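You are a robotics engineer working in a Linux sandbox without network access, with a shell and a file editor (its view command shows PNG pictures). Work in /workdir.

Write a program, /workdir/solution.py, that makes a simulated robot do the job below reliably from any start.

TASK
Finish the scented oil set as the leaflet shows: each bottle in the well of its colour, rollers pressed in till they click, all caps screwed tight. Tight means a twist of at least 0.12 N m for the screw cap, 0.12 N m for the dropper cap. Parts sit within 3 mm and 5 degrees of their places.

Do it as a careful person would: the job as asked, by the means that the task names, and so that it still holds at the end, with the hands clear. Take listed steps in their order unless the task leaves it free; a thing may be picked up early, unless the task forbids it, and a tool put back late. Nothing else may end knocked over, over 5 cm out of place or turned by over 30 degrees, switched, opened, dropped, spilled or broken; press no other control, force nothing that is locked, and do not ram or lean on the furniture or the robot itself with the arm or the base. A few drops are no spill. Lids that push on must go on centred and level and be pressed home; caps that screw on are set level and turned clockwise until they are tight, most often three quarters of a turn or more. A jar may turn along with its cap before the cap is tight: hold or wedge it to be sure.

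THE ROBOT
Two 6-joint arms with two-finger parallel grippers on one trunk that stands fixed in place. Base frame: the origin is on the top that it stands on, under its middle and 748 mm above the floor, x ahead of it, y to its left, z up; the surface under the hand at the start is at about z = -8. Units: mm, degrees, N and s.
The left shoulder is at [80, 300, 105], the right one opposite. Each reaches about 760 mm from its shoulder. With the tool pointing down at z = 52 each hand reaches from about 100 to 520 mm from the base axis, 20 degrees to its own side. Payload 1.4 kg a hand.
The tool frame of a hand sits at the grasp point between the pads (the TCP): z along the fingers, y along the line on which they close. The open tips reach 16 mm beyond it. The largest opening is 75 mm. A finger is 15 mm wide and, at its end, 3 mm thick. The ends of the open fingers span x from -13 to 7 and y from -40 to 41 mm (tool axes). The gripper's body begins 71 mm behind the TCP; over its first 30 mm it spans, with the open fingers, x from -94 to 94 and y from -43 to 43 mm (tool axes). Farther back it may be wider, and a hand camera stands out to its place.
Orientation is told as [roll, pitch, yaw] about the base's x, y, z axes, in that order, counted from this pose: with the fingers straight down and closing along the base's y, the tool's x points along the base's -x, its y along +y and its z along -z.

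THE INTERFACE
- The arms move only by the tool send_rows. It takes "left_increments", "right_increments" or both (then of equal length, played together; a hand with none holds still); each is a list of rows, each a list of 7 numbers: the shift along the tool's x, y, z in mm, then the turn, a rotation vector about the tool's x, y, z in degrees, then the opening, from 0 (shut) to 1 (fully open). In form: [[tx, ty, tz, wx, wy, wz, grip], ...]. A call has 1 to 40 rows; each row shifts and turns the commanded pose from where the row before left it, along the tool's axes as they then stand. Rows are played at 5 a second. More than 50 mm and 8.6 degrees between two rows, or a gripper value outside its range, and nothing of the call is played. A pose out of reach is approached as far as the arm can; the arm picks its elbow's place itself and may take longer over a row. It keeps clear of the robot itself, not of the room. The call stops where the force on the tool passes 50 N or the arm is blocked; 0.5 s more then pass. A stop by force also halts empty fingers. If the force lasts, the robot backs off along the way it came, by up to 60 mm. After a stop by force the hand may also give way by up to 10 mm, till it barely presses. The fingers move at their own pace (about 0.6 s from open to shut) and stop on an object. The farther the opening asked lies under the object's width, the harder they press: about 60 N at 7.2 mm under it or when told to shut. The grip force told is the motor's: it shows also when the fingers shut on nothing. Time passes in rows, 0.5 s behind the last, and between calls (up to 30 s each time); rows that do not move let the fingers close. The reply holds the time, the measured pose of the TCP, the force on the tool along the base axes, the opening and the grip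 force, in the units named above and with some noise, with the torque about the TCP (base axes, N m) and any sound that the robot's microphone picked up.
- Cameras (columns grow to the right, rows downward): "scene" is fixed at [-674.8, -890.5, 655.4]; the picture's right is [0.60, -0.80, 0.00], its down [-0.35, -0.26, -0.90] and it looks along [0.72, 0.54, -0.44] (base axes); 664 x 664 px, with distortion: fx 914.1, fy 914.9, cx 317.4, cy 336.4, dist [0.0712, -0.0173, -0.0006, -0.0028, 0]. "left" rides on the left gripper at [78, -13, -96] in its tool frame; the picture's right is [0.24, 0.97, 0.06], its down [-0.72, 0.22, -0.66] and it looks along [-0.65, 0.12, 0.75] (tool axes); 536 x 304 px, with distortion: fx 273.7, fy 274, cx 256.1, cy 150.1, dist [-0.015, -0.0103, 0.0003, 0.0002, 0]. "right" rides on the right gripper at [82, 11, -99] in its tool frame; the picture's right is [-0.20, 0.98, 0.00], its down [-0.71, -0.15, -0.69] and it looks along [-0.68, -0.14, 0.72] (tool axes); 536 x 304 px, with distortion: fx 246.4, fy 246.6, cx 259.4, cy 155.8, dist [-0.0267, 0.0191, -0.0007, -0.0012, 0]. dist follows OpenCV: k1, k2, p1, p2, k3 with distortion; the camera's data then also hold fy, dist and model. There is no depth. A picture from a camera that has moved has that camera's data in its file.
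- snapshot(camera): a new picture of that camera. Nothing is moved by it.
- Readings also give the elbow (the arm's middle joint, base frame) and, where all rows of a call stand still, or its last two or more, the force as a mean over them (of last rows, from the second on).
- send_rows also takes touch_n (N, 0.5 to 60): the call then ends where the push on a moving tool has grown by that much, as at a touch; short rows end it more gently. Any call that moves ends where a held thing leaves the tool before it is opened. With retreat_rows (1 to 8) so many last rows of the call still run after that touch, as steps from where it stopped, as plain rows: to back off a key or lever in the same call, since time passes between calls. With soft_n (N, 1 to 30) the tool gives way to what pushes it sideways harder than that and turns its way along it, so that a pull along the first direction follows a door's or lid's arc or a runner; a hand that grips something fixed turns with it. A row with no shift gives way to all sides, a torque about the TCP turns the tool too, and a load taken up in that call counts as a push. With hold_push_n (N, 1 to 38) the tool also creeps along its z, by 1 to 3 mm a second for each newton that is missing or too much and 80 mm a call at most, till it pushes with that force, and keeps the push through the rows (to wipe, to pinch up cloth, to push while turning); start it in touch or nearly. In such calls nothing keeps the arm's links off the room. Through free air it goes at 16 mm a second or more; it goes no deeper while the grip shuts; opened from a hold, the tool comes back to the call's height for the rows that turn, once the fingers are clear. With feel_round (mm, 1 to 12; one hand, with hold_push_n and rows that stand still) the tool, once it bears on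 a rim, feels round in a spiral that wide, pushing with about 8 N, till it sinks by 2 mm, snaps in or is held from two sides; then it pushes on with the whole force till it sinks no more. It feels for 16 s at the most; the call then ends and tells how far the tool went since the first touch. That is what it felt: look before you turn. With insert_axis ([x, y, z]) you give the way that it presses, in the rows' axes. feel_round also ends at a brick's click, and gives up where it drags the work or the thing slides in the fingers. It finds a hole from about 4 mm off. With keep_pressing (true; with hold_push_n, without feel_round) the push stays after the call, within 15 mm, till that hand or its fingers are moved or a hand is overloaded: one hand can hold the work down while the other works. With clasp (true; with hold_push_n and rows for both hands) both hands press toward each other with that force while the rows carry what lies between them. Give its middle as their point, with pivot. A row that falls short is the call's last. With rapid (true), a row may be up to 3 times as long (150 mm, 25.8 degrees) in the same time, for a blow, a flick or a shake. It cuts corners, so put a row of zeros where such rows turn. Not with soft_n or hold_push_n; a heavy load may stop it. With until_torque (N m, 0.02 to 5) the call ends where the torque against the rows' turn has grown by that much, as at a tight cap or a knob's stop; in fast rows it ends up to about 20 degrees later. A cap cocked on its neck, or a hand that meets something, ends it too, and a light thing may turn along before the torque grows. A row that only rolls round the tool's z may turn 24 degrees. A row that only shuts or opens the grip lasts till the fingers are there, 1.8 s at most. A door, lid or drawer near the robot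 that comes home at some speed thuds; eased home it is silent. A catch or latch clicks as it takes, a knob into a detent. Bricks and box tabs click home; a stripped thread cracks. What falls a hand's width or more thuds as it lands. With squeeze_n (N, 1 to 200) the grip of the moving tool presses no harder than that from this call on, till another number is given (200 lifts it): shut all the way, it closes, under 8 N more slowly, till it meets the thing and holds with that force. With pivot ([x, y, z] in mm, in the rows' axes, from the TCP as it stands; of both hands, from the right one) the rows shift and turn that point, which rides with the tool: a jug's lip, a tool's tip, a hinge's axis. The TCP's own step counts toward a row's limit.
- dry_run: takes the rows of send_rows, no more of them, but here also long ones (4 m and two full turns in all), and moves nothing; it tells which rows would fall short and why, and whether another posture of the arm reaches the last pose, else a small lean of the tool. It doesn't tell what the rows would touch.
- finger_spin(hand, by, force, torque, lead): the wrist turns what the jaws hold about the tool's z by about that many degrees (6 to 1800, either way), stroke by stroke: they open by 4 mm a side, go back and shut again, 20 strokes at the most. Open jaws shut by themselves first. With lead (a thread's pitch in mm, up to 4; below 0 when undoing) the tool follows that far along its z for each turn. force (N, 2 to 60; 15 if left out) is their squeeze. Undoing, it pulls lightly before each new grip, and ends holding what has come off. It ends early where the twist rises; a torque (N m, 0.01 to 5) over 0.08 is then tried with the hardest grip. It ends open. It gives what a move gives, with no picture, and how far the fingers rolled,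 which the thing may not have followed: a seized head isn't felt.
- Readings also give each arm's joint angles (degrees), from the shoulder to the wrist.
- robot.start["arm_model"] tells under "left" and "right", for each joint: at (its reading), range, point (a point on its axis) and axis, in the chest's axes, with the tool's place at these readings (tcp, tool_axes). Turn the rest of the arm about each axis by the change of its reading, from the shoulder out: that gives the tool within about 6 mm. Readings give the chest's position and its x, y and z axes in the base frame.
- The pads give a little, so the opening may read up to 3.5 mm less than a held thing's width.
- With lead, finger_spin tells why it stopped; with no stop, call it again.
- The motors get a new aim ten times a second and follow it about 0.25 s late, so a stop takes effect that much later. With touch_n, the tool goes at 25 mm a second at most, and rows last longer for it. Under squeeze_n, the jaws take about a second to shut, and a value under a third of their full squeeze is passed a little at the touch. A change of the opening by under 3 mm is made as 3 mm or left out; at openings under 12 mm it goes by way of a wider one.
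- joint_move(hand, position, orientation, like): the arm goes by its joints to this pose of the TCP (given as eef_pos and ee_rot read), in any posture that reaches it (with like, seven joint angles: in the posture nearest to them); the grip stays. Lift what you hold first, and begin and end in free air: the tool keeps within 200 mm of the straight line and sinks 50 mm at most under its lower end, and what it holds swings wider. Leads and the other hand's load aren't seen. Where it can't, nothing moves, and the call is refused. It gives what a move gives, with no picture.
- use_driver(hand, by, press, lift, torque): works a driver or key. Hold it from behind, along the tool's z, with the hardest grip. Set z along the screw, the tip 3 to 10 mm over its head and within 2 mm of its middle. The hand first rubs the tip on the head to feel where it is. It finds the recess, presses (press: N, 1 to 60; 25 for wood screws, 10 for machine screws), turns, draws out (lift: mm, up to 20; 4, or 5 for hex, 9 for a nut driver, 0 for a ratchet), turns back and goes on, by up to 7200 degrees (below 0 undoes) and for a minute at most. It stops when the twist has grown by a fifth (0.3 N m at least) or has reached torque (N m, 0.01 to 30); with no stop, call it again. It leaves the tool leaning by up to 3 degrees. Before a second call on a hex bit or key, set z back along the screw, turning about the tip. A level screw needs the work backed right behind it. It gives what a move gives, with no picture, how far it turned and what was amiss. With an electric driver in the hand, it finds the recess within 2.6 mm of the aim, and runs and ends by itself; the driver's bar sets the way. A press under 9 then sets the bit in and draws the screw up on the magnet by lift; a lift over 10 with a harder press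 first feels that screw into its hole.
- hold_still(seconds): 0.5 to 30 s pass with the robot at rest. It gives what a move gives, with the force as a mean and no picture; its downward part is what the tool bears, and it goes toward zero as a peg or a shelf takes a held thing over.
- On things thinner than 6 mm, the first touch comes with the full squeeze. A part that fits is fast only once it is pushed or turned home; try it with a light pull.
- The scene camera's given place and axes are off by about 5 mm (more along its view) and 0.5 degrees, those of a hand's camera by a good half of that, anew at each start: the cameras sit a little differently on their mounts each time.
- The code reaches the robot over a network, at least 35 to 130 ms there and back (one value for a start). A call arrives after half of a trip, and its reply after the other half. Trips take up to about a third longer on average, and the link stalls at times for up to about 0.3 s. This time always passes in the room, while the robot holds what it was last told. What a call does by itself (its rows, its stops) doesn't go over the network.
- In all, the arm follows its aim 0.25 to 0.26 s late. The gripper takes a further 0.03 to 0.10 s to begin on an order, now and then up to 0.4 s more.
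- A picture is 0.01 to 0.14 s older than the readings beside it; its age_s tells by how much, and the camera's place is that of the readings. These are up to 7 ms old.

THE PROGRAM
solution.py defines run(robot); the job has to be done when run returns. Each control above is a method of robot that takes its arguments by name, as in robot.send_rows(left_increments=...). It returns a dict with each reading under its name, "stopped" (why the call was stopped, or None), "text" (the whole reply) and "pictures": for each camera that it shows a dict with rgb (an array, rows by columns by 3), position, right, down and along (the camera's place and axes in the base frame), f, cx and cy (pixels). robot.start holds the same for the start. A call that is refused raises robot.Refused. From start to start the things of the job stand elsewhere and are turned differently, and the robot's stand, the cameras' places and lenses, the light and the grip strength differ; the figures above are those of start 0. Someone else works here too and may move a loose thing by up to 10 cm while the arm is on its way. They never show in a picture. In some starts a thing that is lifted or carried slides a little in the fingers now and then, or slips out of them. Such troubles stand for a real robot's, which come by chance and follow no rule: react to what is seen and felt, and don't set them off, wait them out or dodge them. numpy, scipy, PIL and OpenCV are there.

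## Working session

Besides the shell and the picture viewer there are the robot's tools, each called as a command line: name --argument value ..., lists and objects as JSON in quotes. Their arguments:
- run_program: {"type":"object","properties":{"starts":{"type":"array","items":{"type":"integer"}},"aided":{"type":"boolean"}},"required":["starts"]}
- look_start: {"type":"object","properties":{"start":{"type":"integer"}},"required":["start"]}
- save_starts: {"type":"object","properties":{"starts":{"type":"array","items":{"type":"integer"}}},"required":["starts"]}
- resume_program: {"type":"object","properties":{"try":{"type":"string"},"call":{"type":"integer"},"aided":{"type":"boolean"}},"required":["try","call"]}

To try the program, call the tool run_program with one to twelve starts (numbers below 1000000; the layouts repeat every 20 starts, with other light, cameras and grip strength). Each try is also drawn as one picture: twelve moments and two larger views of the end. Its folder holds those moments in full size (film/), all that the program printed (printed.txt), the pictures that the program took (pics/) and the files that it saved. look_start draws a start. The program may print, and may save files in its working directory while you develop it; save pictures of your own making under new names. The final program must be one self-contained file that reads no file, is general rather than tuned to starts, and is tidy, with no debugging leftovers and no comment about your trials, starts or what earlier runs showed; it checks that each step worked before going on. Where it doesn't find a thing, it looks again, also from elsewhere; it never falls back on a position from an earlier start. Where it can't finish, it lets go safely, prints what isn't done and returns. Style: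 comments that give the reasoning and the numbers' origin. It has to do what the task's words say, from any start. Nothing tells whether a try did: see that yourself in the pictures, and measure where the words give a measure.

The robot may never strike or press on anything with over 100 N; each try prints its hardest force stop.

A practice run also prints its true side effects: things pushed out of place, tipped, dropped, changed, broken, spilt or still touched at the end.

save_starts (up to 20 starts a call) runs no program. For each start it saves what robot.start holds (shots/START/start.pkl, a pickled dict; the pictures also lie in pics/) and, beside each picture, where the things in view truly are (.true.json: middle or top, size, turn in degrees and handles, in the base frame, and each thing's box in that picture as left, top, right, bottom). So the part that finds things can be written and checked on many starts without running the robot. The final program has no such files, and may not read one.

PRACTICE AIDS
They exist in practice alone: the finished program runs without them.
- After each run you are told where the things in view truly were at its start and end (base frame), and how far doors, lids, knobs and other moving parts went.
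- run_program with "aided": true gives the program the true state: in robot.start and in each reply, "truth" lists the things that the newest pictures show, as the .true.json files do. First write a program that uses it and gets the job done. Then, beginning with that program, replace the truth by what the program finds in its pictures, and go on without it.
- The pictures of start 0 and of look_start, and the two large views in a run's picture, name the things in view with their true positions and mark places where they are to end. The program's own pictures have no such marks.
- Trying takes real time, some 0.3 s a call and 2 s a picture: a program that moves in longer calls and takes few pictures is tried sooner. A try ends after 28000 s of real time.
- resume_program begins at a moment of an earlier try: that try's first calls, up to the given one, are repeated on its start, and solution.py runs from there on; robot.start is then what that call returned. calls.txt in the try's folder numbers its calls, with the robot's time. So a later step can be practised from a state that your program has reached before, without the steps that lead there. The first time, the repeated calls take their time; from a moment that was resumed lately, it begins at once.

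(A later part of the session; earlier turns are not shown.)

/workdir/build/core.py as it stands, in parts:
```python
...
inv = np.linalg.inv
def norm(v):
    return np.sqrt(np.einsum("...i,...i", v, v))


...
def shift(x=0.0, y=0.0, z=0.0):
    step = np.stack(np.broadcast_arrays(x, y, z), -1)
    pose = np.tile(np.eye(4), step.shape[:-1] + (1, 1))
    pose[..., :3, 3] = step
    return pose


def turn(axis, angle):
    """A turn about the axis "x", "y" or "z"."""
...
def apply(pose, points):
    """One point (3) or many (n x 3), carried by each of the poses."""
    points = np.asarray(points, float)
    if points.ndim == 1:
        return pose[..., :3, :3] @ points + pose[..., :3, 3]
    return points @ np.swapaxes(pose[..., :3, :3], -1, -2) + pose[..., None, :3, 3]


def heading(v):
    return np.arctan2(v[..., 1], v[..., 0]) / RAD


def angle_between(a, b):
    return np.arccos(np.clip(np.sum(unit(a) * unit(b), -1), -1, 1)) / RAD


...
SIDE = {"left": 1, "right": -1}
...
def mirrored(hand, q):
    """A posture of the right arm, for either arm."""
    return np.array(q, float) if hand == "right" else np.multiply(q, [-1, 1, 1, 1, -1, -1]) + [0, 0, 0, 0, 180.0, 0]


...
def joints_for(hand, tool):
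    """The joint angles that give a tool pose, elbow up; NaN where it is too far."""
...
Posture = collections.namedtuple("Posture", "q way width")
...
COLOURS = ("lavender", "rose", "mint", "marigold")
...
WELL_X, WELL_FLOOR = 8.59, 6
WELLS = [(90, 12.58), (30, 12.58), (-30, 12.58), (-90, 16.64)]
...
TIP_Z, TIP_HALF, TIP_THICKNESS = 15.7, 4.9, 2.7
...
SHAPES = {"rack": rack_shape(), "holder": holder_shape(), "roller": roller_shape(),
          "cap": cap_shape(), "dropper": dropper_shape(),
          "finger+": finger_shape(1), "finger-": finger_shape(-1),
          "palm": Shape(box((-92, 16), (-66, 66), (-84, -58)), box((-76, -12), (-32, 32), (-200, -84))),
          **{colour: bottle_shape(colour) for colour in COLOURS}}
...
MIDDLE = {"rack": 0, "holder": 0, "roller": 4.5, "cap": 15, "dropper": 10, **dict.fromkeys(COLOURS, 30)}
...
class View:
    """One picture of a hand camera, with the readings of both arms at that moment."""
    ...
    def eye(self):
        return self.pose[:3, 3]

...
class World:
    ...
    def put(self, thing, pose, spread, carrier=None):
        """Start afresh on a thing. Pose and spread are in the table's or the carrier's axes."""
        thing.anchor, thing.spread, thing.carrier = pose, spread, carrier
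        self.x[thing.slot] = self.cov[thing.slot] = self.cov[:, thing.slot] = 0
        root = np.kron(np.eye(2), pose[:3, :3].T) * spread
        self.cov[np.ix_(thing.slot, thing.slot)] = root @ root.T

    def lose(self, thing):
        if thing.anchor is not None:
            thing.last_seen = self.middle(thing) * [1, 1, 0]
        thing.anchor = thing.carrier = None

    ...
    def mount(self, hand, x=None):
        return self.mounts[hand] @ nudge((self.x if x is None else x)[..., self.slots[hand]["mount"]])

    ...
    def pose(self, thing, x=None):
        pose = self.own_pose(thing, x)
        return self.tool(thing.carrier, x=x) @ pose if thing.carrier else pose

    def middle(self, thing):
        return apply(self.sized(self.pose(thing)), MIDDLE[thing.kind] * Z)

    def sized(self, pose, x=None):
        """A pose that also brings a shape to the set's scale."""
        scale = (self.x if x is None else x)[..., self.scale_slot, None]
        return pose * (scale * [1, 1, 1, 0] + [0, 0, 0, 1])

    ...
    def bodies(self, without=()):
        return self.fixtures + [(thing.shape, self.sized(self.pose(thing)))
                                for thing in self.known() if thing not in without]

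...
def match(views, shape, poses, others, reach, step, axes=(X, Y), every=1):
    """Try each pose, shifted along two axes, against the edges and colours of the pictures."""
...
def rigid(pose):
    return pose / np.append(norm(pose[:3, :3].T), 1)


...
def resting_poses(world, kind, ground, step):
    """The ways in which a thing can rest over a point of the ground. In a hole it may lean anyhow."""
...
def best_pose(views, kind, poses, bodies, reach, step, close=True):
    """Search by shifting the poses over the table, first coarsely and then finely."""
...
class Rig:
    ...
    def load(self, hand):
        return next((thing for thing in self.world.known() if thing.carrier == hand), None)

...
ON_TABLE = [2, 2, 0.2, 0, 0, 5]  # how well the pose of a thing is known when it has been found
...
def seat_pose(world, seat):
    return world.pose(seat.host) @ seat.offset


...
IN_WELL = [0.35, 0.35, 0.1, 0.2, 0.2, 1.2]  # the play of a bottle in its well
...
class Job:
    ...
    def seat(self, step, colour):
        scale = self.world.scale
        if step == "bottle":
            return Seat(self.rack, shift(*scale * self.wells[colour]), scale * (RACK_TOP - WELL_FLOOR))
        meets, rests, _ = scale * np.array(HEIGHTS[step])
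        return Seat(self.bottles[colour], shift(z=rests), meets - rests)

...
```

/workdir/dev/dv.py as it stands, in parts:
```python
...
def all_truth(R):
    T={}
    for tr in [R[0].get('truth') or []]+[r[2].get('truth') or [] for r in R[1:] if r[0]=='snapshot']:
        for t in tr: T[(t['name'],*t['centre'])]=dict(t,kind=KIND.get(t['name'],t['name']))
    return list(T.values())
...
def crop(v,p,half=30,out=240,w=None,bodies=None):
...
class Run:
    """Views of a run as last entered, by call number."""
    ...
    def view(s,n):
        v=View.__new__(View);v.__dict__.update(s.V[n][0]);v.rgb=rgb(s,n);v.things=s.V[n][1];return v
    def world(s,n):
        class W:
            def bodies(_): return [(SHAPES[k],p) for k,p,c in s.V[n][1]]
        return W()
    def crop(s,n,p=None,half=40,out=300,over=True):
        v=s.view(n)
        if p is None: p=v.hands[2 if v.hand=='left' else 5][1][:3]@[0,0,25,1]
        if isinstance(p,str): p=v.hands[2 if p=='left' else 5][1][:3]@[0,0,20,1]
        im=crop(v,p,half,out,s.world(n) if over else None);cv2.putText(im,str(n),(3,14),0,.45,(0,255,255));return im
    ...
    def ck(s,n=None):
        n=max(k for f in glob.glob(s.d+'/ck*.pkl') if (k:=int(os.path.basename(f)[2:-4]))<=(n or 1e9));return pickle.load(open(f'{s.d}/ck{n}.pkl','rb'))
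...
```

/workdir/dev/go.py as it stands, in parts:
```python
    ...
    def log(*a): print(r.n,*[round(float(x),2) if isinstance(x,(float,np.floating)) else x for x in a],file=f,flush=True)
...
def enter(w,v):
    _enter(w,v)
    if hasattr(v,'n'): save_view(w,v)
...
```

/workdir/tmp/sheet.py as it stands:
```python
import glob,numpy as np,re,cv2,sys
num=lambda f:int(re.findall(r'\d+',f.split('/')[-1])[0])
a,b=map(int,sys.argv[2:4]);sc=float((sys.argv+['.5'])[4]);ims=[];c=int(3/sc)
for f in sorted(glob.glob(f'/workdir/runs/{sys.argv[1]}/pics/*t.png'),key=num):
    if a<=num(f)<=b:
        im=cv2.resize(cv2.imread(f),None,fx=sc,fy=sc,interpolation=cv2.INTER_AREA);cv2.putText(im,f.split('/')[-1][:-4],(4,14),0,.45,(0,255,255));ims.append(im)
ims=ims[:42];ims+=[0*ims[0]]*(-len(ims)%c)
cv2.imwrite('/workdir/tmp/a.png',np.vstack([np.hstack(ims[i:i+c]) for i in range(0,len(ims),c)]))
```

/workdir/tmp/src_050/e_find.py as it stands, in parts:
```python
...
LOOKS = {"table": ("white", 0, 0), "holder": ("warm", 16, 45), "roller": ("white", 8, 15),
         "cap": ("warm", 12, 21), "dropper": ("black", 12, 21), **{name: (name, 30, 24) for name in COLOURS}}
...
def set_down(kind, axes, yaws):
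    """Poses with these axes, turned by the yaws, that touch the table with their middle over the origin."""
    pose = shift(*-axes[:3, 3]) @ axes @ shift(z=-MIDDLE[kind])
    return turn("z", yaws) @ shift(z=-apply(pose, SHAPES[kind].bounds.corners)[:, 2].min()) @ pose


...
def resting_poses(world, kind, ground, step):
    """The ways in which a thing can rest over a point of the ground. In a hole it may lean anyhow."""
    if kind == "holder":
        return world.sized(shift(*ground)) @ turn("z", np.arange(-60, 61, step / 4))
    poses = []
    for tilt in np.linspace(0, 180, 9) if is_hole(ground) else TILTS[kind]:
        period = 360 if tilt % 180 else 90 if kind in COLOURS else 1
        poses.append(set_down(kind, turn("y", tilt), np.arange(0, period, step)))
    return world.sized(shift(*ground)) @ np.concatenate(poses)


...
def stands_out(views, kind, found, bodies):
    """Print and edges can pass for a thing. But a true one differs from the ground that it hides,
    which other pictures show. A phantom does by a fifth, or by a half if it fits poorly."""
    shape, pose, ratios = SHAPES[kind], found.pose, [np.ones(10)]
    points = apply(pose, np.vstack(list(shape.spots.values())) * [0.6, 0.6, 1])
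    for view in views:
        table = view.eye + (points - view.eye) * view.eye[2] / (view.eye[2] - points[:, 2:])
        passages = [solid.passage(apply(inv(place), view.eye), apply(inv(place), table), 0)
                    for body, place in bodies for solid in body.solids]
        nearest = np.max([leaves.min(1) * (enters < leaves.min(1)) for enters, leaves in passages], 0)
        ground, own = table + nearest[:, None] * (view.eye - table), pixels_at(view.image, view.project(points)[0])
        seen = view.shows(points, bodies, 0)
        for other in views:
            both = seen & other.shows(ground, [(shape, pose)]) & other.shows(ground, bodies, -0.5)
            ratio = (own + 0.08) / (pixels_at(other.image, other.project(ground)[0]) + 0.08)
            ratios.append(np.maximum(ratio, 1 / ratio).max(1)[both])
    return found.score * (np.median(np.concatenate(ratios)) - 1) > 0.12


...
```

View /workdir/tmp/a.png

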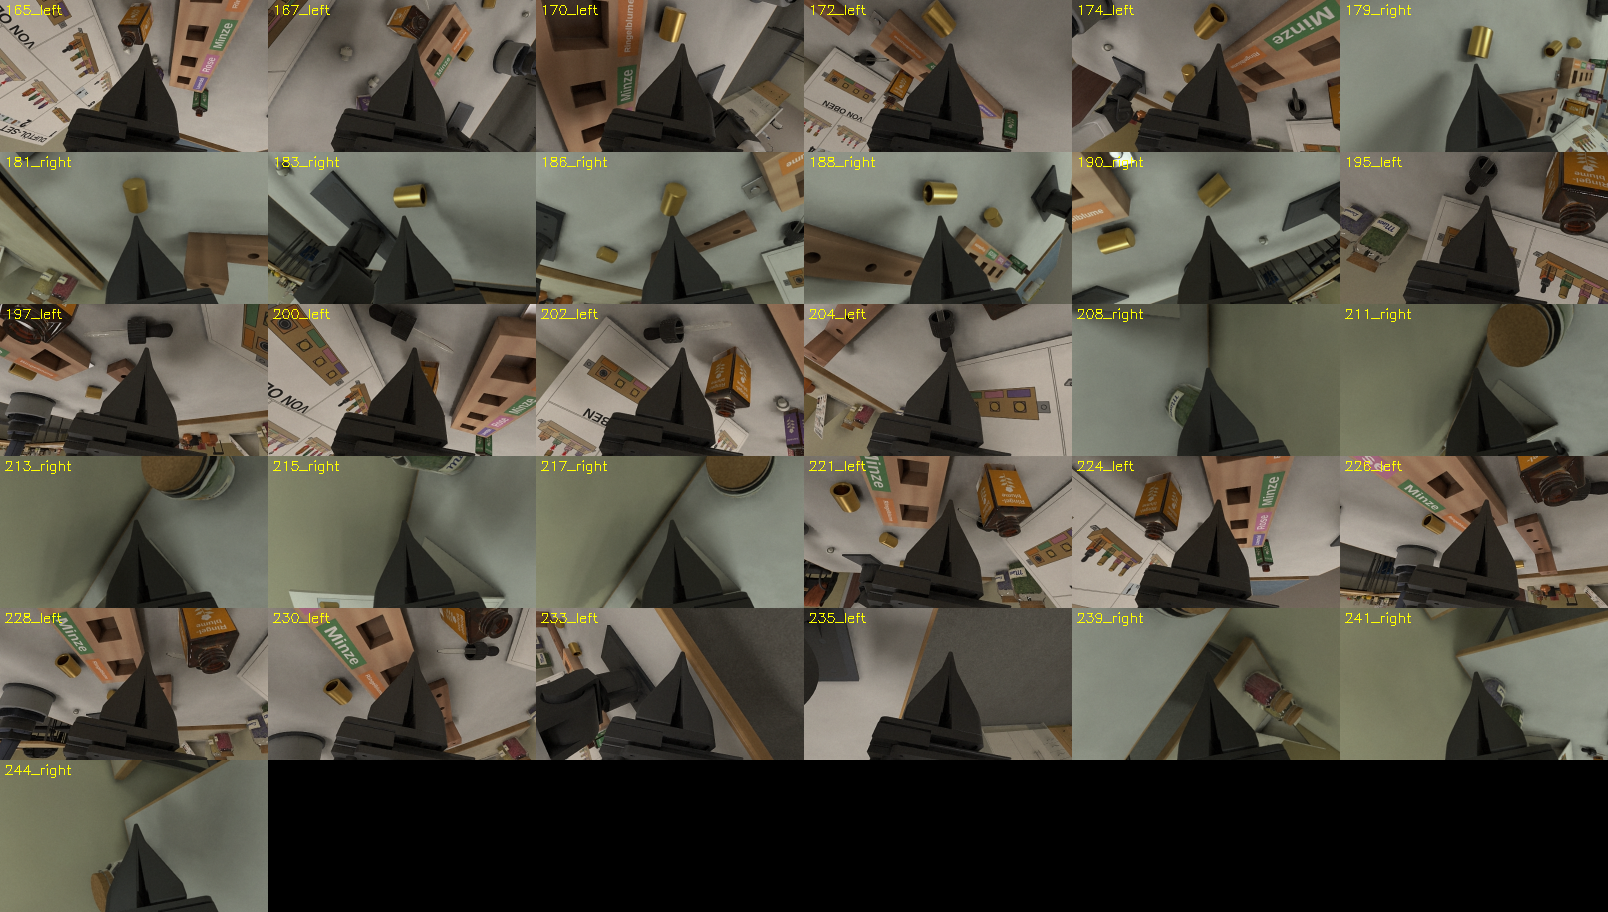

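```bash
cd /workdir && python3 tmp/sheet.py 050_start518 300 372 0.4; grep -n "dropper" -i src/c_shapes.py; grep -n "def dropper_shape" -A22 src/c_shapes.py; grep -h "confirm dropper" runs/04[47]_*/log.txt runs/039*/log.txt | awk '{gsub(/[\[\]]/," ");print $7}' | sort -n | uniq -c | awk '{printf "%s:%s ",$2,$1}'
```

```text
107:# The parts' holder: a bar with holes for the rollers, and a tower with one for the dropper.
200:def dropper_shape():
242:          "cap": cap_shape(), "dropper": dropper_shape(),
247:MIDDLE = {"rack": 0, "holder": 0, "roller": 4.5, "cap": 15, "dropper": 10, **dict.fromkeys(COLOURS, 30)}
200:def dropper_shape():
201-    collar, top = 17.72, 46.08
202-    dome = [(BULB_RADIUS * np.cos(a), top - BULB_RADIUS * (1 - np.sin(a))) for a in (0, 0.5, 1, 1.5)]
203-    shape = Shape(step=2)
204-    shape.lathe((COLLAR_RADIUS, 0), (COLLAR_RADIUS, collar))
205-    shape.lathe((5.12, collar), *dome)
206-    shape.lathe((1.5, -PIPETTE_LENGTH), (2.63, 9 - PIPETTE_LENGTH), (2.63, 0))
207-    for radius, z in ((COLLAR_RADIUS, 0), (COLLAR_RADIUS - 0.3, collar)):
208-        shape.rim(radius, z)
209-    shape.spots["black"] = np.vstack([circle(COLLAR_RADIUS, z, 10) for z in (4, 15)]
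210-                                     + [circle(BULB_RADIUS, z, 8) for z in (30, 38)])
211-    return shape
212-
213-
214-def finger_shape(side):
215-    """A finger in the tool's axes, with its pad at y = 0. Its edge toward the camera is straight
216-    and the other one is slanted."""
217-    mirror, straight = [1, side, 1], 5.85
218-    back = np.array([(straight, TIP_THICKNESS, TIP_Z), (straight, 7.62, -11.99), (straight, 22.28, -47)])
219-    slant = np.array([(-3.9, -0.44, TIP_Z), (-54.43, 2.24, -38)])
220-    knee = slant[0] + (slant[1] - slant[0]) * (TIP_Z - back[1, 2]) / (TIP_Z - slant[1, 2])
221-    waist = [back[1], back[1] * [1, 0, 1], knee, knee + [0, 4, 0]]
222-    tip = [back[0], (straight, *slant[0, 1:]), slant[0], (slant[0, 0], TIP_THICKNESS, TIP_Z)]
0.28:1 0.3:1 0.32:1 0.35:2 0.36:3 0.37:4 0.38:5 0.39:6 0.4:7 0.41:7 0.42:9 0.43:11 0.44:8 0.45:12 0.46:5 0.47:13 0.48:10 0.49:14 0.5:7 0.51:6 0.52:3 0.53:2 0.54:2 0.55:1 0.56:1 
```

View /workdir/tmp/a.png

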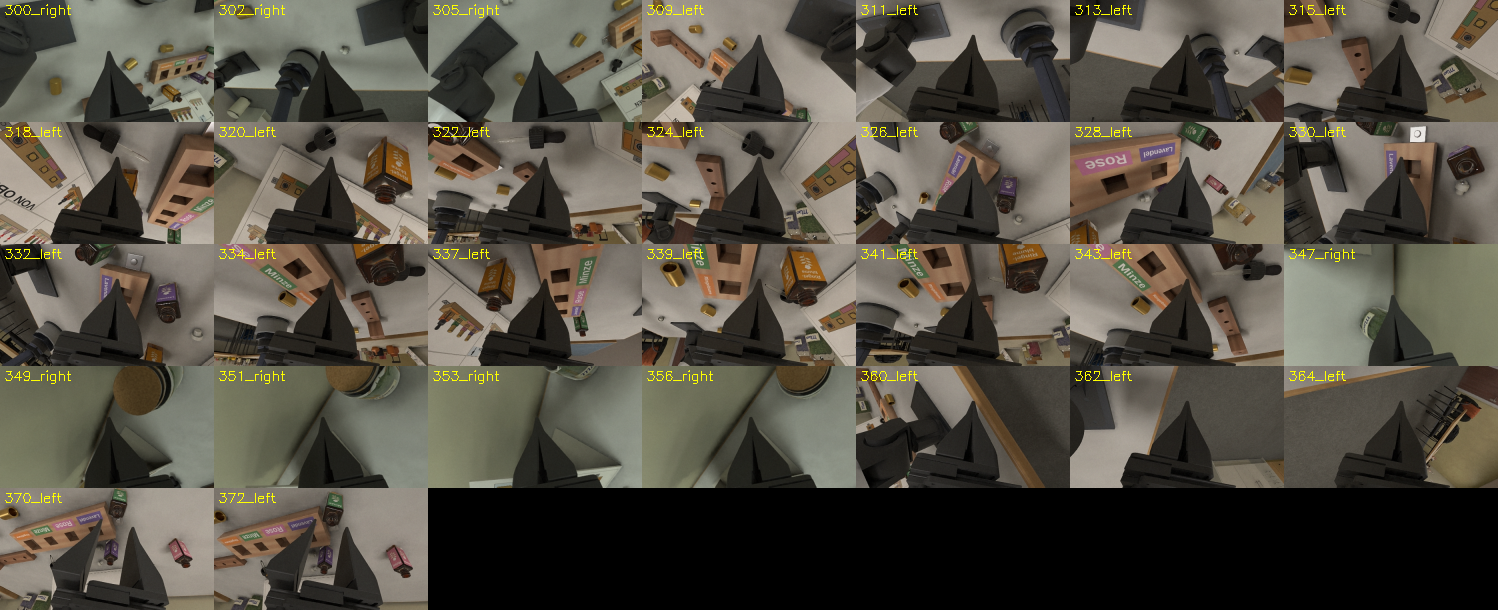

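```bash
cd /workdir && python3 tmp/sheet.py 050_start519 186 262 0.4
```

```text
(no output)
```

View /workdir/tmp/a.png

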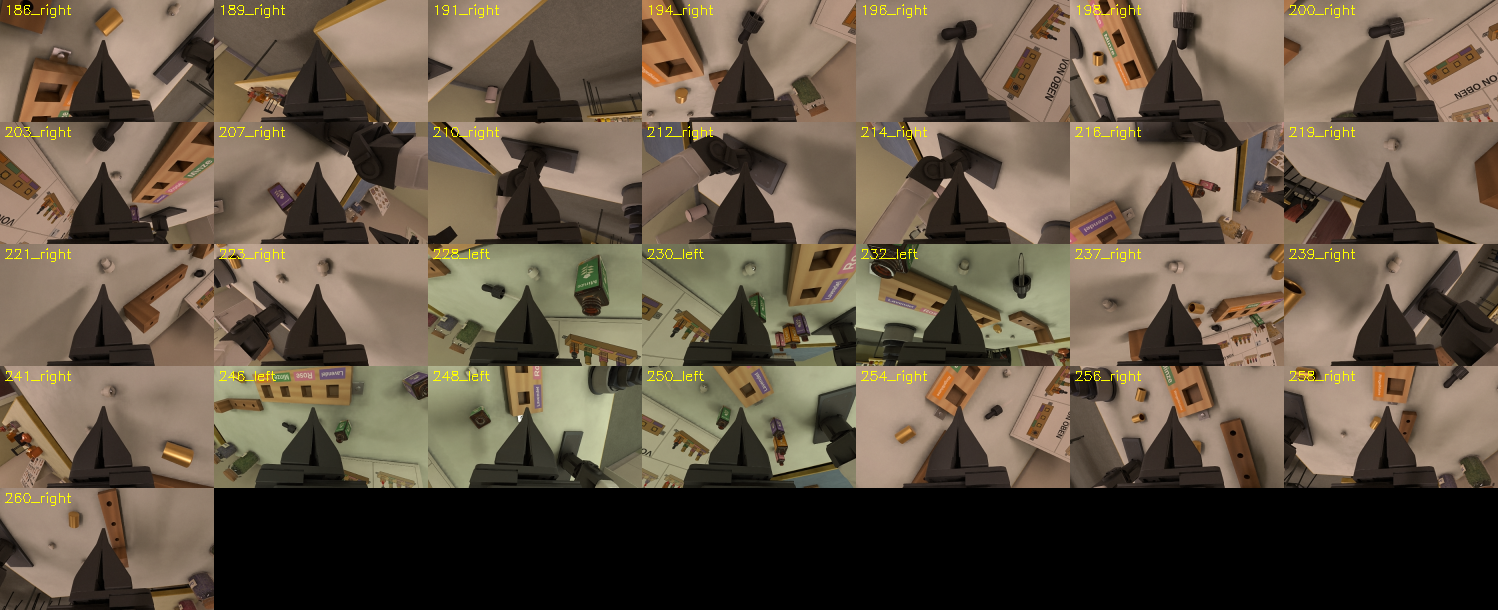

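```bash
cd /workdir && sed -n 1,150p src/i_skill.py; grep "dropper" runs/051_start519/log.txt | grep -v track | cut -c1-200
```

```text
# ----------------------------------------------------------------------------------------
# Taking things and putting them down.
# ----------------------------------------------------------------------------------------
CARRY_SQUEEZE = 25  # N
# How well the pose of a thing is known between the pads, and on a bottle.
IN_HAND, ON_BOTTLE = [1.2, 0.25, 1.2, 0.7, 1.5, 0.7], [0.6, 0.6, 2, 0, 0, 0]
# Where a thing goes: a pose in its host's axes, and the height over it at which the two meet.
Seat = collections.namedtuple("Seat", "host offset entry")


class Lost(Setback):
    """A thing isn't where it was: it has been moved, or it has slipped from the fingers."""

    def __init__(self, thing):
        super().__init__(f"the {thing.kind} isn't where it was")
        self.thing = thing


def seat_pose(world, seat):
    return world.pose(seat.host) @ seat.offset


def table_seat(world, rack, pose):
    return Seat(rack, inv(world.pose(rack)) @ pose, 0)


def still_there(world, view, thing):
    """Check on a loose thing, which may have rolled or been nudged a little."""
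    world.put(thing, world.pose(thing), thing.spread)
    score = track(world, view, thing)
    if score and score > SEEN and swap_ends(world, [view], thing):
        raise Setback("the cap lies the other way round")
    if score is None or score > SEEN:
        return True
    poses = variants(thing.kind, world.sized(world.pose(thing)), np.arange(-20, 21, 5))
    found = best_pose([view], thing.kind, poses, world.bodies([thing]), 10, 1.0)
    log("  again", found.score, (found.pose - poses[4])[:3, 3])  # DEV
    if found.score > FOUND:
        world.put(thing, rigid(found.pose), thing.spread)
    return found.score > SEEN


def approach(rig, thing, hold, loose=False):
    """Bring the open fingers down round a thing, with a look at it at every stage."""
    world, hand = rig.world, hold.hand

    def tool(height):
        return shift(z=height) @ world.pose(thing) @ hold.spin @ inv(hold.grip.held)

    top = apply(world.sized(world.pose(thing)), thing.shape.bounds.corners)[:, 2].max()
    clear = top - apply(tool(0), TIP_MIDDLE)[2] + 9
    rig.park(OTHER[hand])
    rig.go(hand, rig.nearest_posture(hand, tool(clear + 25)))
    rig.arms[hand].grip(hold.grip.opening)
    rig.arms[hand].at_work = True
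    for height in (clear, 0):
        view = observe(rig, hand)
        if not loose:
            track(world, view, thing)
        elif not still_there(world, view, thing):
            raise Lost(thing)
        if not height:
            rig.settle(hand, tool(clear), (1.5, 1.5, 3, 2, 2, 2), TIP_MIDDLE)
        rig.slide(hand, tool(height + 1.5), 5)
    track(world, observe(rig, hand), thing)
    rig.settle(hand, tool(0), (0.9, 0.9, 0.8, 2, 2, 2), TIP_MIDDLE)
    if norm(rig.miss(hand, tool(0), TIP_MIDDLE)[:3]) > 3.5:  # a finger has landed on something
        raise Lost(thing)


def check_held(rig, thing, hold):
    """The pads give a little. A grip that isn't firm may have caught any part of the thing."""
    least, most = (hold.grip.width - 5, hold.grip.width + 2) if hold.grip.firm else (3, hold.grip.opening - 1)
    if not least < rig.arms[hold.hand].width < most:
        raise Lost(thing)


def close_on(rig, thing, hold, squeeze):
    rig.arms[hold.hand].grip(0, squeeze_n=squeeze)
    check_held(rig, thing, hold)


def pick_up(rig, thing, hold):
    world, hand = rig.world, hold.hand
    approach(rig, thing, hold, loose=True)
    close_on(rig, thing, hold, CARRY_SQUEEZE)
    log("gripped", rig.arms[hand].width, hold.grip.width)  # DEV
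    # The pads centre and square the thing. In their own plane it stays as it was.
    pads = shift(*TIP_MIDDLE)
    off = as_six(inv(world.tool(hand) @ pads) @ world.pose(thing) @ hold.spin @ inv(hold.grip.held) @ pads)
    held = pads @ nudge(off * [1, 0, 1, 0, 1, 0]) @ inv(pads) @ hold.grip.held
    world.put(thing, held, IN_HAND, hand)
    rig.lift(hand, RISE + 20)


def feel_down(rig, hand, tool):
    """Lower the empty hand toward a pose till it bears. Returns how high over the pose it stays."""
    target = height = -rig.miss(hand, tool, TIP_MIDDLE)[2]
    rig.settle(hand, shift(z=height) @ tool, (1.5, 1.5, 3, 3, 3, 3), TIP_MIDDLE, 3)
    while 0.5 < height < target + 4.5 and target > -3:
        target -= 1.2
        rig.steer(hand, shift(z=target) @ tool, (0.35, 0.35, 0.6, 1.5, 1.5, 1.5), TIP_MIDDLE,
                  contact=rig.arms[hand].lead_for(3 * Z, TIP_MIDDLE))
        height = -rig.miss(hand, tool, TIP_MIDDLE)[2]
    log("  feel", height, rig.miss(hand, tool, TIP_MIDDLE)[:3] @ tool[:3, :2], rig.arms[hand].width, rig.arms[hand].force)  # DEV
    return height


def dig_out(rig, thing, well, half):
    """Take a thing out of a well, where it lies too near the walls for the fingers to go round it.
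    They go in as far as they can and pinch what they reach. That draws the thing to the middle,
    so that they get deeper the next time."""
    world, deepest = rig.world, well.entry - 6

    def opening(depth):
        return 2 * (half - TIP_THICKNESS - 0.18 * depth)  # the fingers thicken by 0.18 mm a mm

    choices = []
    for hand, mouth in itertools.product(SIDE, well.offset @ shift(z=well.entry) @ QUARTERS):
        x, y, _ = apply(inv(world.pose(well.host) @ mouth), world.middle(thing))
        tips = np.clip(x, TIP_HALF + 1.5 - half, half - TIP_HALF - deepest)  # room for their slanted edges
        grip = Grip(shift(*TIP_MIDDLE) @ DOWN @ shift(-tips, 0, -3), opening(0), opening(5), 0, False)
        q = world.joints(hand, shift(z=[5, RISE]) @ world.pose(well.host) @ mouth @ inv(grip.held))
        room = np.min(joint_room(q) + [0, 8])  # higher up, the tool may lean
        if room > 2 and rig.clearance(hand, q, grip.opening, [thing]).min() > 4:
            choices.append(Hold(min(room, 16) / 8 - abs(x - tips) - abs(y) / 4 + rig.whim(), hand, grip, mouth))
            log("  dig choice", hand, x, y, tips, choices[-1].merit)  # DEV
    if not choices:
        raise NoWay(f"no grip on the {thing.kind} in the well")
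    hold = max(choices, key=lambda hold: hold.merit)
    approach(rig, well.host, hold)
    hand, arm = hold.hand, rig.arms[hold.hand]
    bottom = shift(z=-3 - deepest) @ world.pose(well.host) @ hold.spin @ inv(hold.grip.held)
    wide_pinches = 0  # the first may be over the thing's middle, where it slips off
    for count in range(9):
        depth = deepest - feel_down(rig, hand, bottom)
        arm.grip(0, squeeze_n=10)
        log("dig", depth, arm.width, rig.look(hand) and "")  # DEV
        wide_pinches += depth > 7 and arm.width > 1.8 * world.scale * ROLLER_RADIUS
        if wide_pinches > 1 or depth > deepest - 2 and arm.width > 5:
            break
        arm.grip(opening(min(max(depth, 3 * count) + 5, deepest)))  # ever narrower, should they land on the rim
    close_on(rig, thing, hold, CARRY_SQUEEZE)
    held = inv(world.tool(hand)) @ world.pose(thing)
    world.put(thing, shift(y=-apply(held, MIDDLE[thing.kind] * Z)[1]) @ held, IN_HAND, hand)
    rig.lift(hand, RISE + 20)
    return Carry(0, hold, None, thing, None, None)


def watch(rig, hand, point, slants, sides=()):
164 confirm dropper [412. -12.  12.] [0.45 0.47 0.91] 151 [ 0. -1.  1.] -104
166 confirm dropper [412. -12.  12.] [0.47 0.49 0.93] 147 [ 1. -1.  1.] -104
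168 confirm dropper [412. -12.  12.] [0.32 0.34 0.88] 155 [ 0. -1.  2.] -100
1138 CHECKPOINT JOB dropper real 1502 cpu 172
1138 plan dropper [412. -13.  13.] 11.88 right lean 58 slack 11 w 26 6.04 6.3 1 marigold
1195 down dropper -2.97
1198 CHECKPOINT JOB dropper real 1565 cpu 178
1206 measure dropper marigold 0.59
1301 measure dropper marigold -9.32
```

```bash
cd /workdir && cat > tmp/ua.py <<'E'
import sys;sys.path[:0]=['/workdir/build','/workdir/dev']
from go import *
import re
core.log=lambda *a:None
num=lambda f:int(re.findall(r'\d+',f.split('/')[-1])[0])
def views_of(run,w,a,b):
    out=[]
    for f in sorted(glob.glob(f'/workdir/runs/{run}/pics/*t.json'),key=num):
        if not a<=num(f)<=b: continue
        d=json.load(open(f));hand='left' if 'left' in f.split('/')[-1] else 'right';d['rgb']=cv2.imread(f[:-4]+'png')[:,:,::-1].copy()
        cam=shift(*d['position']);cam[:3,:3]=Rotation.from_matrix(np.stack([d[n] for n in('right','down','along')],1)).as_matrix()
        q=joints_for(hand,cam@inv(w.mounts[hand]))
        P={h:Posture(q if h==hand else np.array(mirrored(h,[-40,-25,110,70,90,0]),float),np.zeros(6),0.) for h in SIDE}
        v=View(hand,d,P);v.k=num(f);w.enter(v);out.append(v)
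    return out
def aim(w,V):
    A=np.zeros((3,3));b=np.zeros(3)
    for v in V:
        tips=apply(inv(w.mount(v.hand)),TIP_Z*Z);r=(v.pose@turn('x',10-heading(tips[::-1])))[:3,2];M=np.eye(3)-np.outer(r,r);A+=M;b+=M@v.eye
    return np.linalg.solve(A,b)
if __name__=='__main__':
  for s,ck,spans in(('519',0,[(194,203)]),('518',244,[(195,204),(315,324),(360,364)])):
    R=Run('051_start'+s);job=R.ck(ck or min(int(os.path.basename(f)[2:-4]) for f in glob.glob(R.d+'/ck*.pkl')));w=job.world
    d=[t for t in job.loose if t.kind=='dropper'][0];true=w.middle(d);print(s,'true',true,heading(w.pose(d)[:3,2]));w.lose(d)
    for a,b in spans:
        V=views_of('050_start'+s,w,a,b);p=aim(w,V);print(' aim',p)
        for g in(p,true) if a!=360 else (p,):
            poses=resting_poses(w,'dropper',g*[1,1,0],10)
            for vs in [[v] for v in V]+[V[:3],V]:
                f=best_pose(vs,'dropper',poses,w.bodies(),13,1.0)
                print('   ',[v.k for v in vs],np.array([f.score,f.edges,f.colour]),int(f.count),(apply(f.pose,10*Z)-true).round(),round(heading(f.pose[:3,2])),round(float(angle_between(f.pose[:3,2],Z))))
E
python3 tmp/ua.py
```

```text
519 true [412.27 -12.95  13.  ] -103.65376890447376
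 aim [412.36 -13.17  12.22]
    [194] [0.38 0.4  0.89] 117 [-0.  3.  1.] -98 97
    [196] [0.42 0.45 0.87] 142 [10. -5. -0.] -104 90
    [198] [0.34 0.37 0.87] 104 [10. -2.  1.] -108 97
    [200] [0.4  0.42 0.89] 149 [ 8. -1. -0.] -102 90
    [203] [0.42 0.45 0.9 ] 139 [ 9. -2. -0.] -104 90
    [194, 196, 198] [0.21 0.24 0.79] 363 [10. -5. -0.] -104 90
    [194, 196, 198, 200, 203] [0.25 0.28 0.8 ] 653 [ 9. -2. -0.] -104 90
    [194] [0.39 0.42 0.88] 117 [-1.  1.  1.] -98 97
    [196] [0.41 0.44 0.88] 143 [11. -5. -0.] -104 90
    [198] [0.49 0.51 0.92] 93 [ 9. -2. -0.] -104 90
    [200] [0.39 0.43 0.82] 153 [ 9. -1. -0.] -104 90
    [203] [0.43 0.45 0.9 ] 139 [ 9. -1. -0.] -104 90
    [194, 196, 198] [0.22 0.24 0.81] 362 [11. -4. -0.] -104 90
    [194, 196, 198, 200, 203] [0.25 0.28 0.8 ] 652 [ 9. -1. -0.] -104 90
518 true [390.71   8.07  13.33] -36.12597611337484
 aim [389.84   7.05  11.39]
    [195] [0.49 0.5  0.95] 113 [-2. -0. -0.] -36 90
    [197] [0.38 0.39 0.92] 147 [-1.  0.  1.] -42 97
    [200] [0.33 0.34 0.95] 147 [-2. -0.  1.] -30 97
    [202] [0.34 0.35 0.96] 149 [0. 1. 1.] -32 97
    [204] [0.41 0.43 0.91] 106 [1. 1. 1.] -40 97
    [195, 197, 200] [0.43 0.45 0.94] 414 [-1. -1. -0.] -36 90
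    [195, 197, 200, 202, 204] [0.23 0.23 0.94] 673 [-0.  2.  1.] -40 97
    [195] [0.5  0.52 0.92] 113 [-2. -0. -0.] -36 90
    [197] [0.4  0.41 0.92] 148 [-1.  0.  1.] -42 97
    [200] [0.33 0.34 0.94] 147 [-2.  0.  1.] -30 97
    [202] [0.33 0.34 0.97] 149 [1. 0. 1.] -32 97
    [204] [0.42 0.44 0.91] 106 [1. 1. 1.] -40 97
    [195, 197, 200] [0.28 0.28 0.96] 397 [-2. -1.  1.] -32 97
    [195, 197, 200, 202, 204] [0.23 0.24 0.94] 673 [0. 2. 1.] -40 97
 aim [387.96   7.24  12.96]
    [315] [0.42 0.43 0.94] 115 [0. 3. 1.] -38 97
    [318] [0.33 0.34 0.92] 146 [-0.  2.  1.] -30 97
    [320] [0.4  0.41 0.97] 131 [-1.  1.  1.] -34 97
    [322] [0.41 0.43 0.93] 148 [-1.  0.  1.] -42 97
    [324] [0.33 0.33 0.97] 139 [-0. -1.  1.] -42 97
    [315, 318, 320] [0.25 0.27 0.84] 416 [-0.  1.  1.] -30 97
    [315, 318, 320, 322, 324] [0.32 0.33 0.92] 704 [ 1.  1. -0.] -36 90
    [315] [0.4  0.41 0.94] 115 [1. 2. 1.] -38 97
    [318] [0.33 0.34 0.94] 146 [2. 0. 1.] -30 97
    [320] [0.41 0.42 0.96] 131 [-1.  1.  1.] -34 97
    [322] [0.4  0.43 0.88] 147 [-1. -0.  1.] -42 97
    [324] [0.32 0.33 0.97] 140 [-1. -1.  1.] -42 97
    [315, 318, 320] [0.34 0.35 0.93] 400 [ 1.  0. -0.] -36 90
    [315, 318, 320, 322, 324] [0.32 0.33 0.93] 696 [ 1.  1. -0.] -36 90
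 aim [-81.08 314.26  12.38]
    [360] [0.12 0.2  0.34] 122 [-482.  319.   -0.] 80 90
    [362] [0.18 0.25 0.54] 138 [-459.  306.   -0.] -100 90
    [364] [0.06 0.14 0.18] 129 [-472.  297.    1.] -42 97
    [360, 362, 364] [0.06 0.1  0.41] 339 [-482.  293.    1.] -122 97
    [360, 362, 364] [0.06 0.1  0.41] 339 [-482.  293.    1.] -122 97
```

```bash
cd /workdir && python3 tmp/sheet.py 050_start518 1540 1560 0.5; cp tmp/a.png tmp/b.png; python3 tmp/sheet.py 050_start519 280 330 0.5;python3 -c "
import cv2,numpy as np
cv2.imwrite('tmp/a.png',np.vstack([cv2.imread('tmp/b.png'),cv2.imread('tmp/a.png')]))"
```

```text
(no output)
```

View /workdir/tmp/a.png

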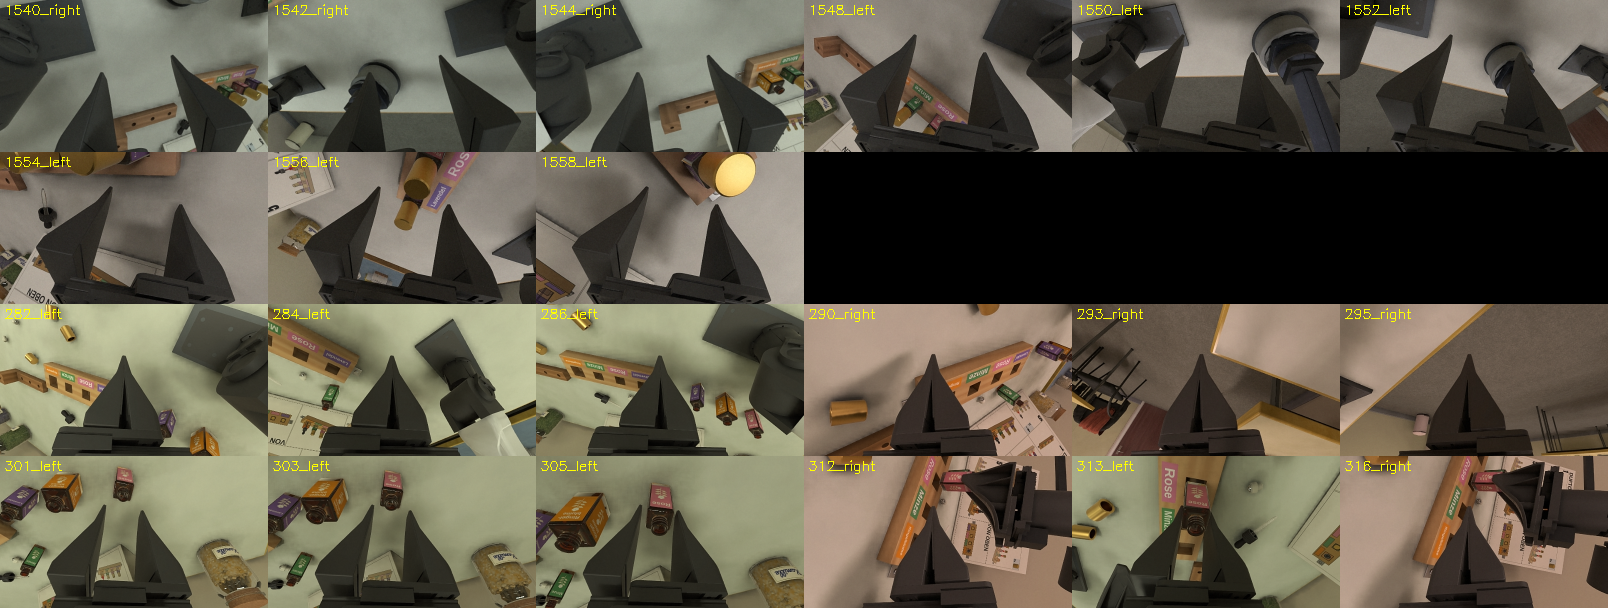

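```bash
cd /workdir && python3 - <<'E'
p='src/e_find.py';s=open(p).read()
a="""        poses.append(set_down(kind, turn("y", tilt), np.arange(0, period, step)))
"""
b="""        poses.append(set_down(kind, turn("y", tilt), np.arange(0, period, step)))
"""
a0='''    if kind == "holder":
        return world.sized(shift(*ground)) @ turn("z", np.arange(-60, 61, step / 4))
'''
b0='''    step /= {"holder": 4, "dropper": 3}.get(kind, 1)  # a long thing's ends swing far with a small turn
    if kind == "holder":
        return world.sized(shift(*ground)) @ turn("z", np.arange(-60, 61, step))
'''
assert a0 in s;s=s.replace(a0,b0)
a1="period = 360 if tilt % 180 else 90 if kind in COLOURS else 1"
assert a1 in s
a2="    return found.score * (np.median(np.concatenate(ratios)) - 1) > 0.12\n"
b2="    log(\"  stands\", found.score, np.median(np.concatenate(ratios)), len(np.concatenate(ratios)))  # DEV\n"+a2
assert a2 in s;s=s.replace(a2,b2)
open(p,'w').write(s)
E
./build.sh; cat > tmp/cf.py <<'E'
import sys;sys.path[:0]=['/workdir/build','/workdir/dev']
from go import *
import re
LOG=[];core.log=lambda *a:LOG.append(a)
def sequences(R):
    S=[]
    for l in R.log:
        if m:=re.match(r'(\d+) confirm (\w+) \[(.*?)\] \[ *([\d.]+)',l):
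            n,kind,p=int(m[1]),m[2],tuple(float(x) for x in m[3].split())
            if S and S[-1][:2]==[kind,p] and n-S[-1][2][-1]<12: S[-1][2].append(n)
            else: S.append([kind,p,[n]])
    return S
if __name__=='__main__':
  out=[]
  ds=sorted(d for r in('038','039','044','047','051') for d in glob.glob(f'/workdir/runs/{r}_start*'))
  for d in ds[int(sys.argv[1])::2]:
    R=Run(d);T=all_truth(R.R);w=R.ck().world
    for kind,p,ns in sequences(R):
        if kind=='roller' or len(ns)<2: continue
        V=[R.view(n) for n in ns[:3]];g=np.array(p)-LOOKS[kind][1]*Z
        bodies=w.fixtures+[(SHAPES[k],q) for k,q,c in V[0].things if not(k==kind and norm((apply(q,MIDDLE[k]*Z)-p)[:2])<20)]
        f=best_pose(V,kind,resting_poses(w,kind,g,10),bodies,13,1.0);stands_out(V,kind,f,bodies)
        true=min([norm(apply(f.pose,MIDDLE[kind]*Z)[:2]-t['centre'][:2]) for t in T if t['kind']==kind]+[99])<(18 if kind=='dropper' else 9)
        out.append((d[-12:],kind,p,ns,true,*LOG[-1][1:],f.colour))
  pickle.dump(out,open(f'/workdir/tmp/cf{sys.argv[1]}.pkl','wb'))
E
time (python3 tmp/cf.py 0 & python3 tmp/cf.py 1; wait) 2>&1 | tail; python3 - <<'E'
import pickle,numpy as np
np.set_printoptions(precision=2,suppress=True,linewidth=200)
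O=sum((pickle.load(open(f'/workdir/tmp/cf{k}.pkl','rb')) for k in(0,1)),[])
for kind in sorted({o[1] for o in O}):
    A=np.array([o[5:] for o in O if o[1]==kind and o[4]]);print(kind,len(A),'score',np.sort(A[:,0])[:4],'ratio',np.sort(A[:,1])[:4],'prod',np.sort(A[:,0]*(A[:,1]-1))[:4],'col',np.sort(A[:,3])[:3],'n',A[:,2].min())
for o in O:
    if not o[4] and o[5]>0.17: print(o[:4],np.array(o[5:]))
E
```

```text
cap 189 score [0.04 0.07 0.13 0.14] ratio [1.   1.1  1.13 1.17] prod [0.   0.01 0.01 0.02] col [0.1  0.2  0.25] n 19.0
dropper 59 score [0.37 0.39 0.39 0.4 ] ratio [1.78 1.8  1.87 1.97] prod [0.34 0.35 0.41 0.46] col [0.79 0.82 0.82] n 55.0
lavender 42 score [0.44 0.45 0.48 0.48] ratio [1.85 1.94 2.18 2.21] prod [0.38 0.48 0.6  0.61] col [0.86 0.87 0.89] n 107.0
marigold 57 score [0.11 0.21 0.23 0.24] ratio [1.3  1.47 1.79 1.84] prod [0.05 0.09 0.22 0.22] col [0.32 0.67 0.68] n 26.0
mint 42 score [0.44 0.44 0.46 0.46] ratio [1.96 2.1  2.12 2.12] prod [0.44 0.49 0.51 0.54] col [0.72 0.81 0.81] n 164.0
rose 46 score [0.48 0.48 0.49 0.49] ratio [1.82 1.91 2.05 2.06] prod [0.41 0.48 0.5  0.55] col [0.85 0.85 0.88] n 123.0
('/038_start75', 'cap', (540.0, -720.0, 12.0), [164, 166, 168, 170, 172]) [ 0.17  1.3  62.    0.55]
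('051_start518', 'marigold', (319.0, 242.0, 30.0), [675, 677]) [ 0.17  1.   12.    0.64]
('051_start518', 'marigold', (317.0, 220.0, 30.0), [970, 972, 974, 976, 978]) [ 0.19  1.   12.    0.75]
('/038_start72', 'cap', (288.0, 194.0, 39.0), [233, 235, 237, 239]) [  0.18   1.14 135.     0.51]
('/038_start72', 'cap', (295.0, 199.0, 32.0), [251, 253, 255, 257]) [ 0.23  1.13 51.    0.61]
('/038_start72', 'dropper', (103.0, 282.0, 12.0), [261, 263, 265, 267, 269]) [ 0.2  1.  10.   0.8]
('/038_start72', 'dropper', (312.0, 58.0, 12.0), [273, 275, 277, 279, 281]) [ 0.25  1.77 87.    0.85]
('/038_start72', 'dropper', (16.0, -323.0, 12.0), [285, 287, 289, 291, 293]) [ 0.25  1.   10.    0.83]
('044_start228', 'cap', (566.0, -697.0, 12.0), [258, 260, 262, 264, 266]) [ 0.17  1.14 55.    0.64]
real	1m42.515s
user	2m36.838s
sys	0m30.821s
```

```bash
cd /workdir && python3 - <<'E'
import pickle,numpy as np
np.set_printoptions(precision=2,suppress=True,linewidth=200)
O=sum((pickle.load(open(f'/workdir/tmp/cf{k}.pkl','rb')) for k in(0,1)),[])
print(np.sort([o[5]*(o[6]-1) for o in O if o[1]=='cap' and o[4] and o[5]>.3])[:12])
print(np.sort([o[5] for o in O if o[1]=='dropper' and o[4]]))
E
cat > tmp/ua2.py <<'E'
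import sys;sys.path[:0]=['/workdir/tmp']
from ua import *
LOG=[];core.log=lambda *a:LOG.append(a)
ims=[]
for s,ck,spans in(('519',0,[(194,203),(207,216)]),('518',244,[(195,204),(315,324),(208,217),(221,230),(326,332),(334,343),(1554,1558)])):
    R=Run('051_start'+s);job=R.ck(ck or min(int(os.path.basename(f)[2:-4]) for f in glob.glob(R.d+'/ck*.pkl')));w=job.world
    if s=='518': w.put(job.rack,w.pose(job.rack)@shift(y=60*w.scale),[0]*6)
    d=[t for t in job.loose if t.kind=='dropper'][0];true=w.middle(d);w.lose(d)
    for a,b in spans:
        if a>1000:
            job.wells={c:np.array([WELL_X,y,WELL_FLOOR]) for c,(y,_) in zip(COLOURS,WELLS)}
            for c in COLOURS: w.put(job.bottles[c],seat_pose(w,job.seat('bottle',c)),IN_WELL)
            for k in('roller','cap'):
                for t,c in zip([t for t in job.loose if t.kind==k],COLOURS): w.put(t,seat_pose(w,job.seat(k,c))@shift(z=-8),IN_WELL)
        V=views_of('050_start'+s,w,a,b);p=aim(w,V);print(s,'aim',p.round())
        poses=resting_poses(w,'dropper',p*[1,1,0],10)
        for vs in [V[:3],V][:1+(len(V)>3)]:
            f=best_pose(vs,'dropper',poses,w.bodies(),13,1.0);stands_out(vs,'dropper',f,w.bodies())
            print('   ',[v.k for v in vs],np.array([f.score,f.edges,f.colour]),int(f.count),np.array(LOG[-1][2:]),round(heading(f.pose[:3,2])),round(float(angle_between(f.pose[:3,2],Z))))
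        if a in(207,1554):
            w.put(d,rigid(f.pose),ON_TABLE);ims+=[crop(v,p,70,300,w,[(d.shape,f.pose)]) for v in V];w.lose(d)
cv2.imwrite('/workdir/tmp/a.png',np.vstack([np.hstack(ims[:4]),np.hstack(ims[4:8])]))
E
python3 tmp/ua2.py
```

```text
[0.22 0.23 0.27 0.29 0.29 0.3  0.32 0.33 0.34 0.34 0.35 0.35]
[0.37 0.39 0.39 0.4  0.41 0.41 0.42 0.42 0.42 0.42 0.42 0.43 0.43 0.43 0.44 0.44 0.44 0.44 0.44 0.45 0.45 0.45 0.46 0.46 0.46 0.46 0.46 0.47 0.47 0.47 0.47 0.47 0.47 0.47 0.47 0.48 0.48 0.48 0.48
 0.48 0.48 0.48 0.48 0.49 0.49 0.49 0.49 0.49 0.49 0.5  0.5  0.5  0.5  0.5  0.51 0.51 0.51 0.51 0.53]
519 aim [412. -13.  12.]
    [194, 196, 198] [0.21 0.24 0.8 ] 365 [  1.41 106.  ] -103 90
    [194, 196, 198, 200, 203] [0.26 0.29 0.8 ] 655 [  1.94 248.  ] -103 90
519 aim [106. 289.  11.]
    [207, 210, 212] [0.23 0.27 0.75] 125 [ 1. 12.] -94 90
    [207, 210, 212, 214, 216] [0.29 0.32 0.84] 201 [ 1. 10.] -97 90
518 aim [390.   7.  11.]
    [195, 197, 200] [0.39 0.41 0.92] 416 [ 3.55 91.  ] -37 90
    [195, 197, 200, 202, 204] [0.3  0.31 0.93] 685 [  2.98 254.  ] -35 90
518 aim [388.   7.  13.]
    [315, 318, 320] [0.34 0.36 0.89] 408 [ 2.66 69.  ] -35 90
    [315, 318, 320, 322, 324] [0.32 0.34 0.92] 702 [  2.88 220.  ] -35 90
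518 aim [ 706. -167.   15.]
    [208, 211, 213] [0.25 0.33 0.57] 447 [ 1.16 32.  ] -99 90
    [208, 211, 213, 215, 217] [0.23 0.3  0.58] 737 [ 1.17 96.  ] -99 90
518 aim [313.  96.  12.]
    [221, 224, 226] [0.27 0.38 0.51] 85 [ 1. 10.] 79 97
    [221, 224, 226, 228, 230] [0.24 0.31 0.61] 169 [ 1. 10.] -96 97
518 aim [276. 297.  11.]
    [326, 328, 330] [0.15 0.2  0.55] 126 [ 1.02 20.  ] -69 90
    [326, 328, 330, 332] [0.1  0.14 0.47] 135 [ 1.06 24.  ] -93 97
518 aim [313.  93.  13.]
    [334, 337, 339] [0.29 0.33 0.75] 45 [ 1. 10.] -87 97
    [334, 337, 339, 341, 343] [0.2  0.22 0.8 ] 233 [ 1.07 26.  ] 79 90
518 aim [337. 236.  14.]
    [1554, 1556, 1558] [0.27 0.27 0.96] 127 [ 1. 10.] -90 90
```

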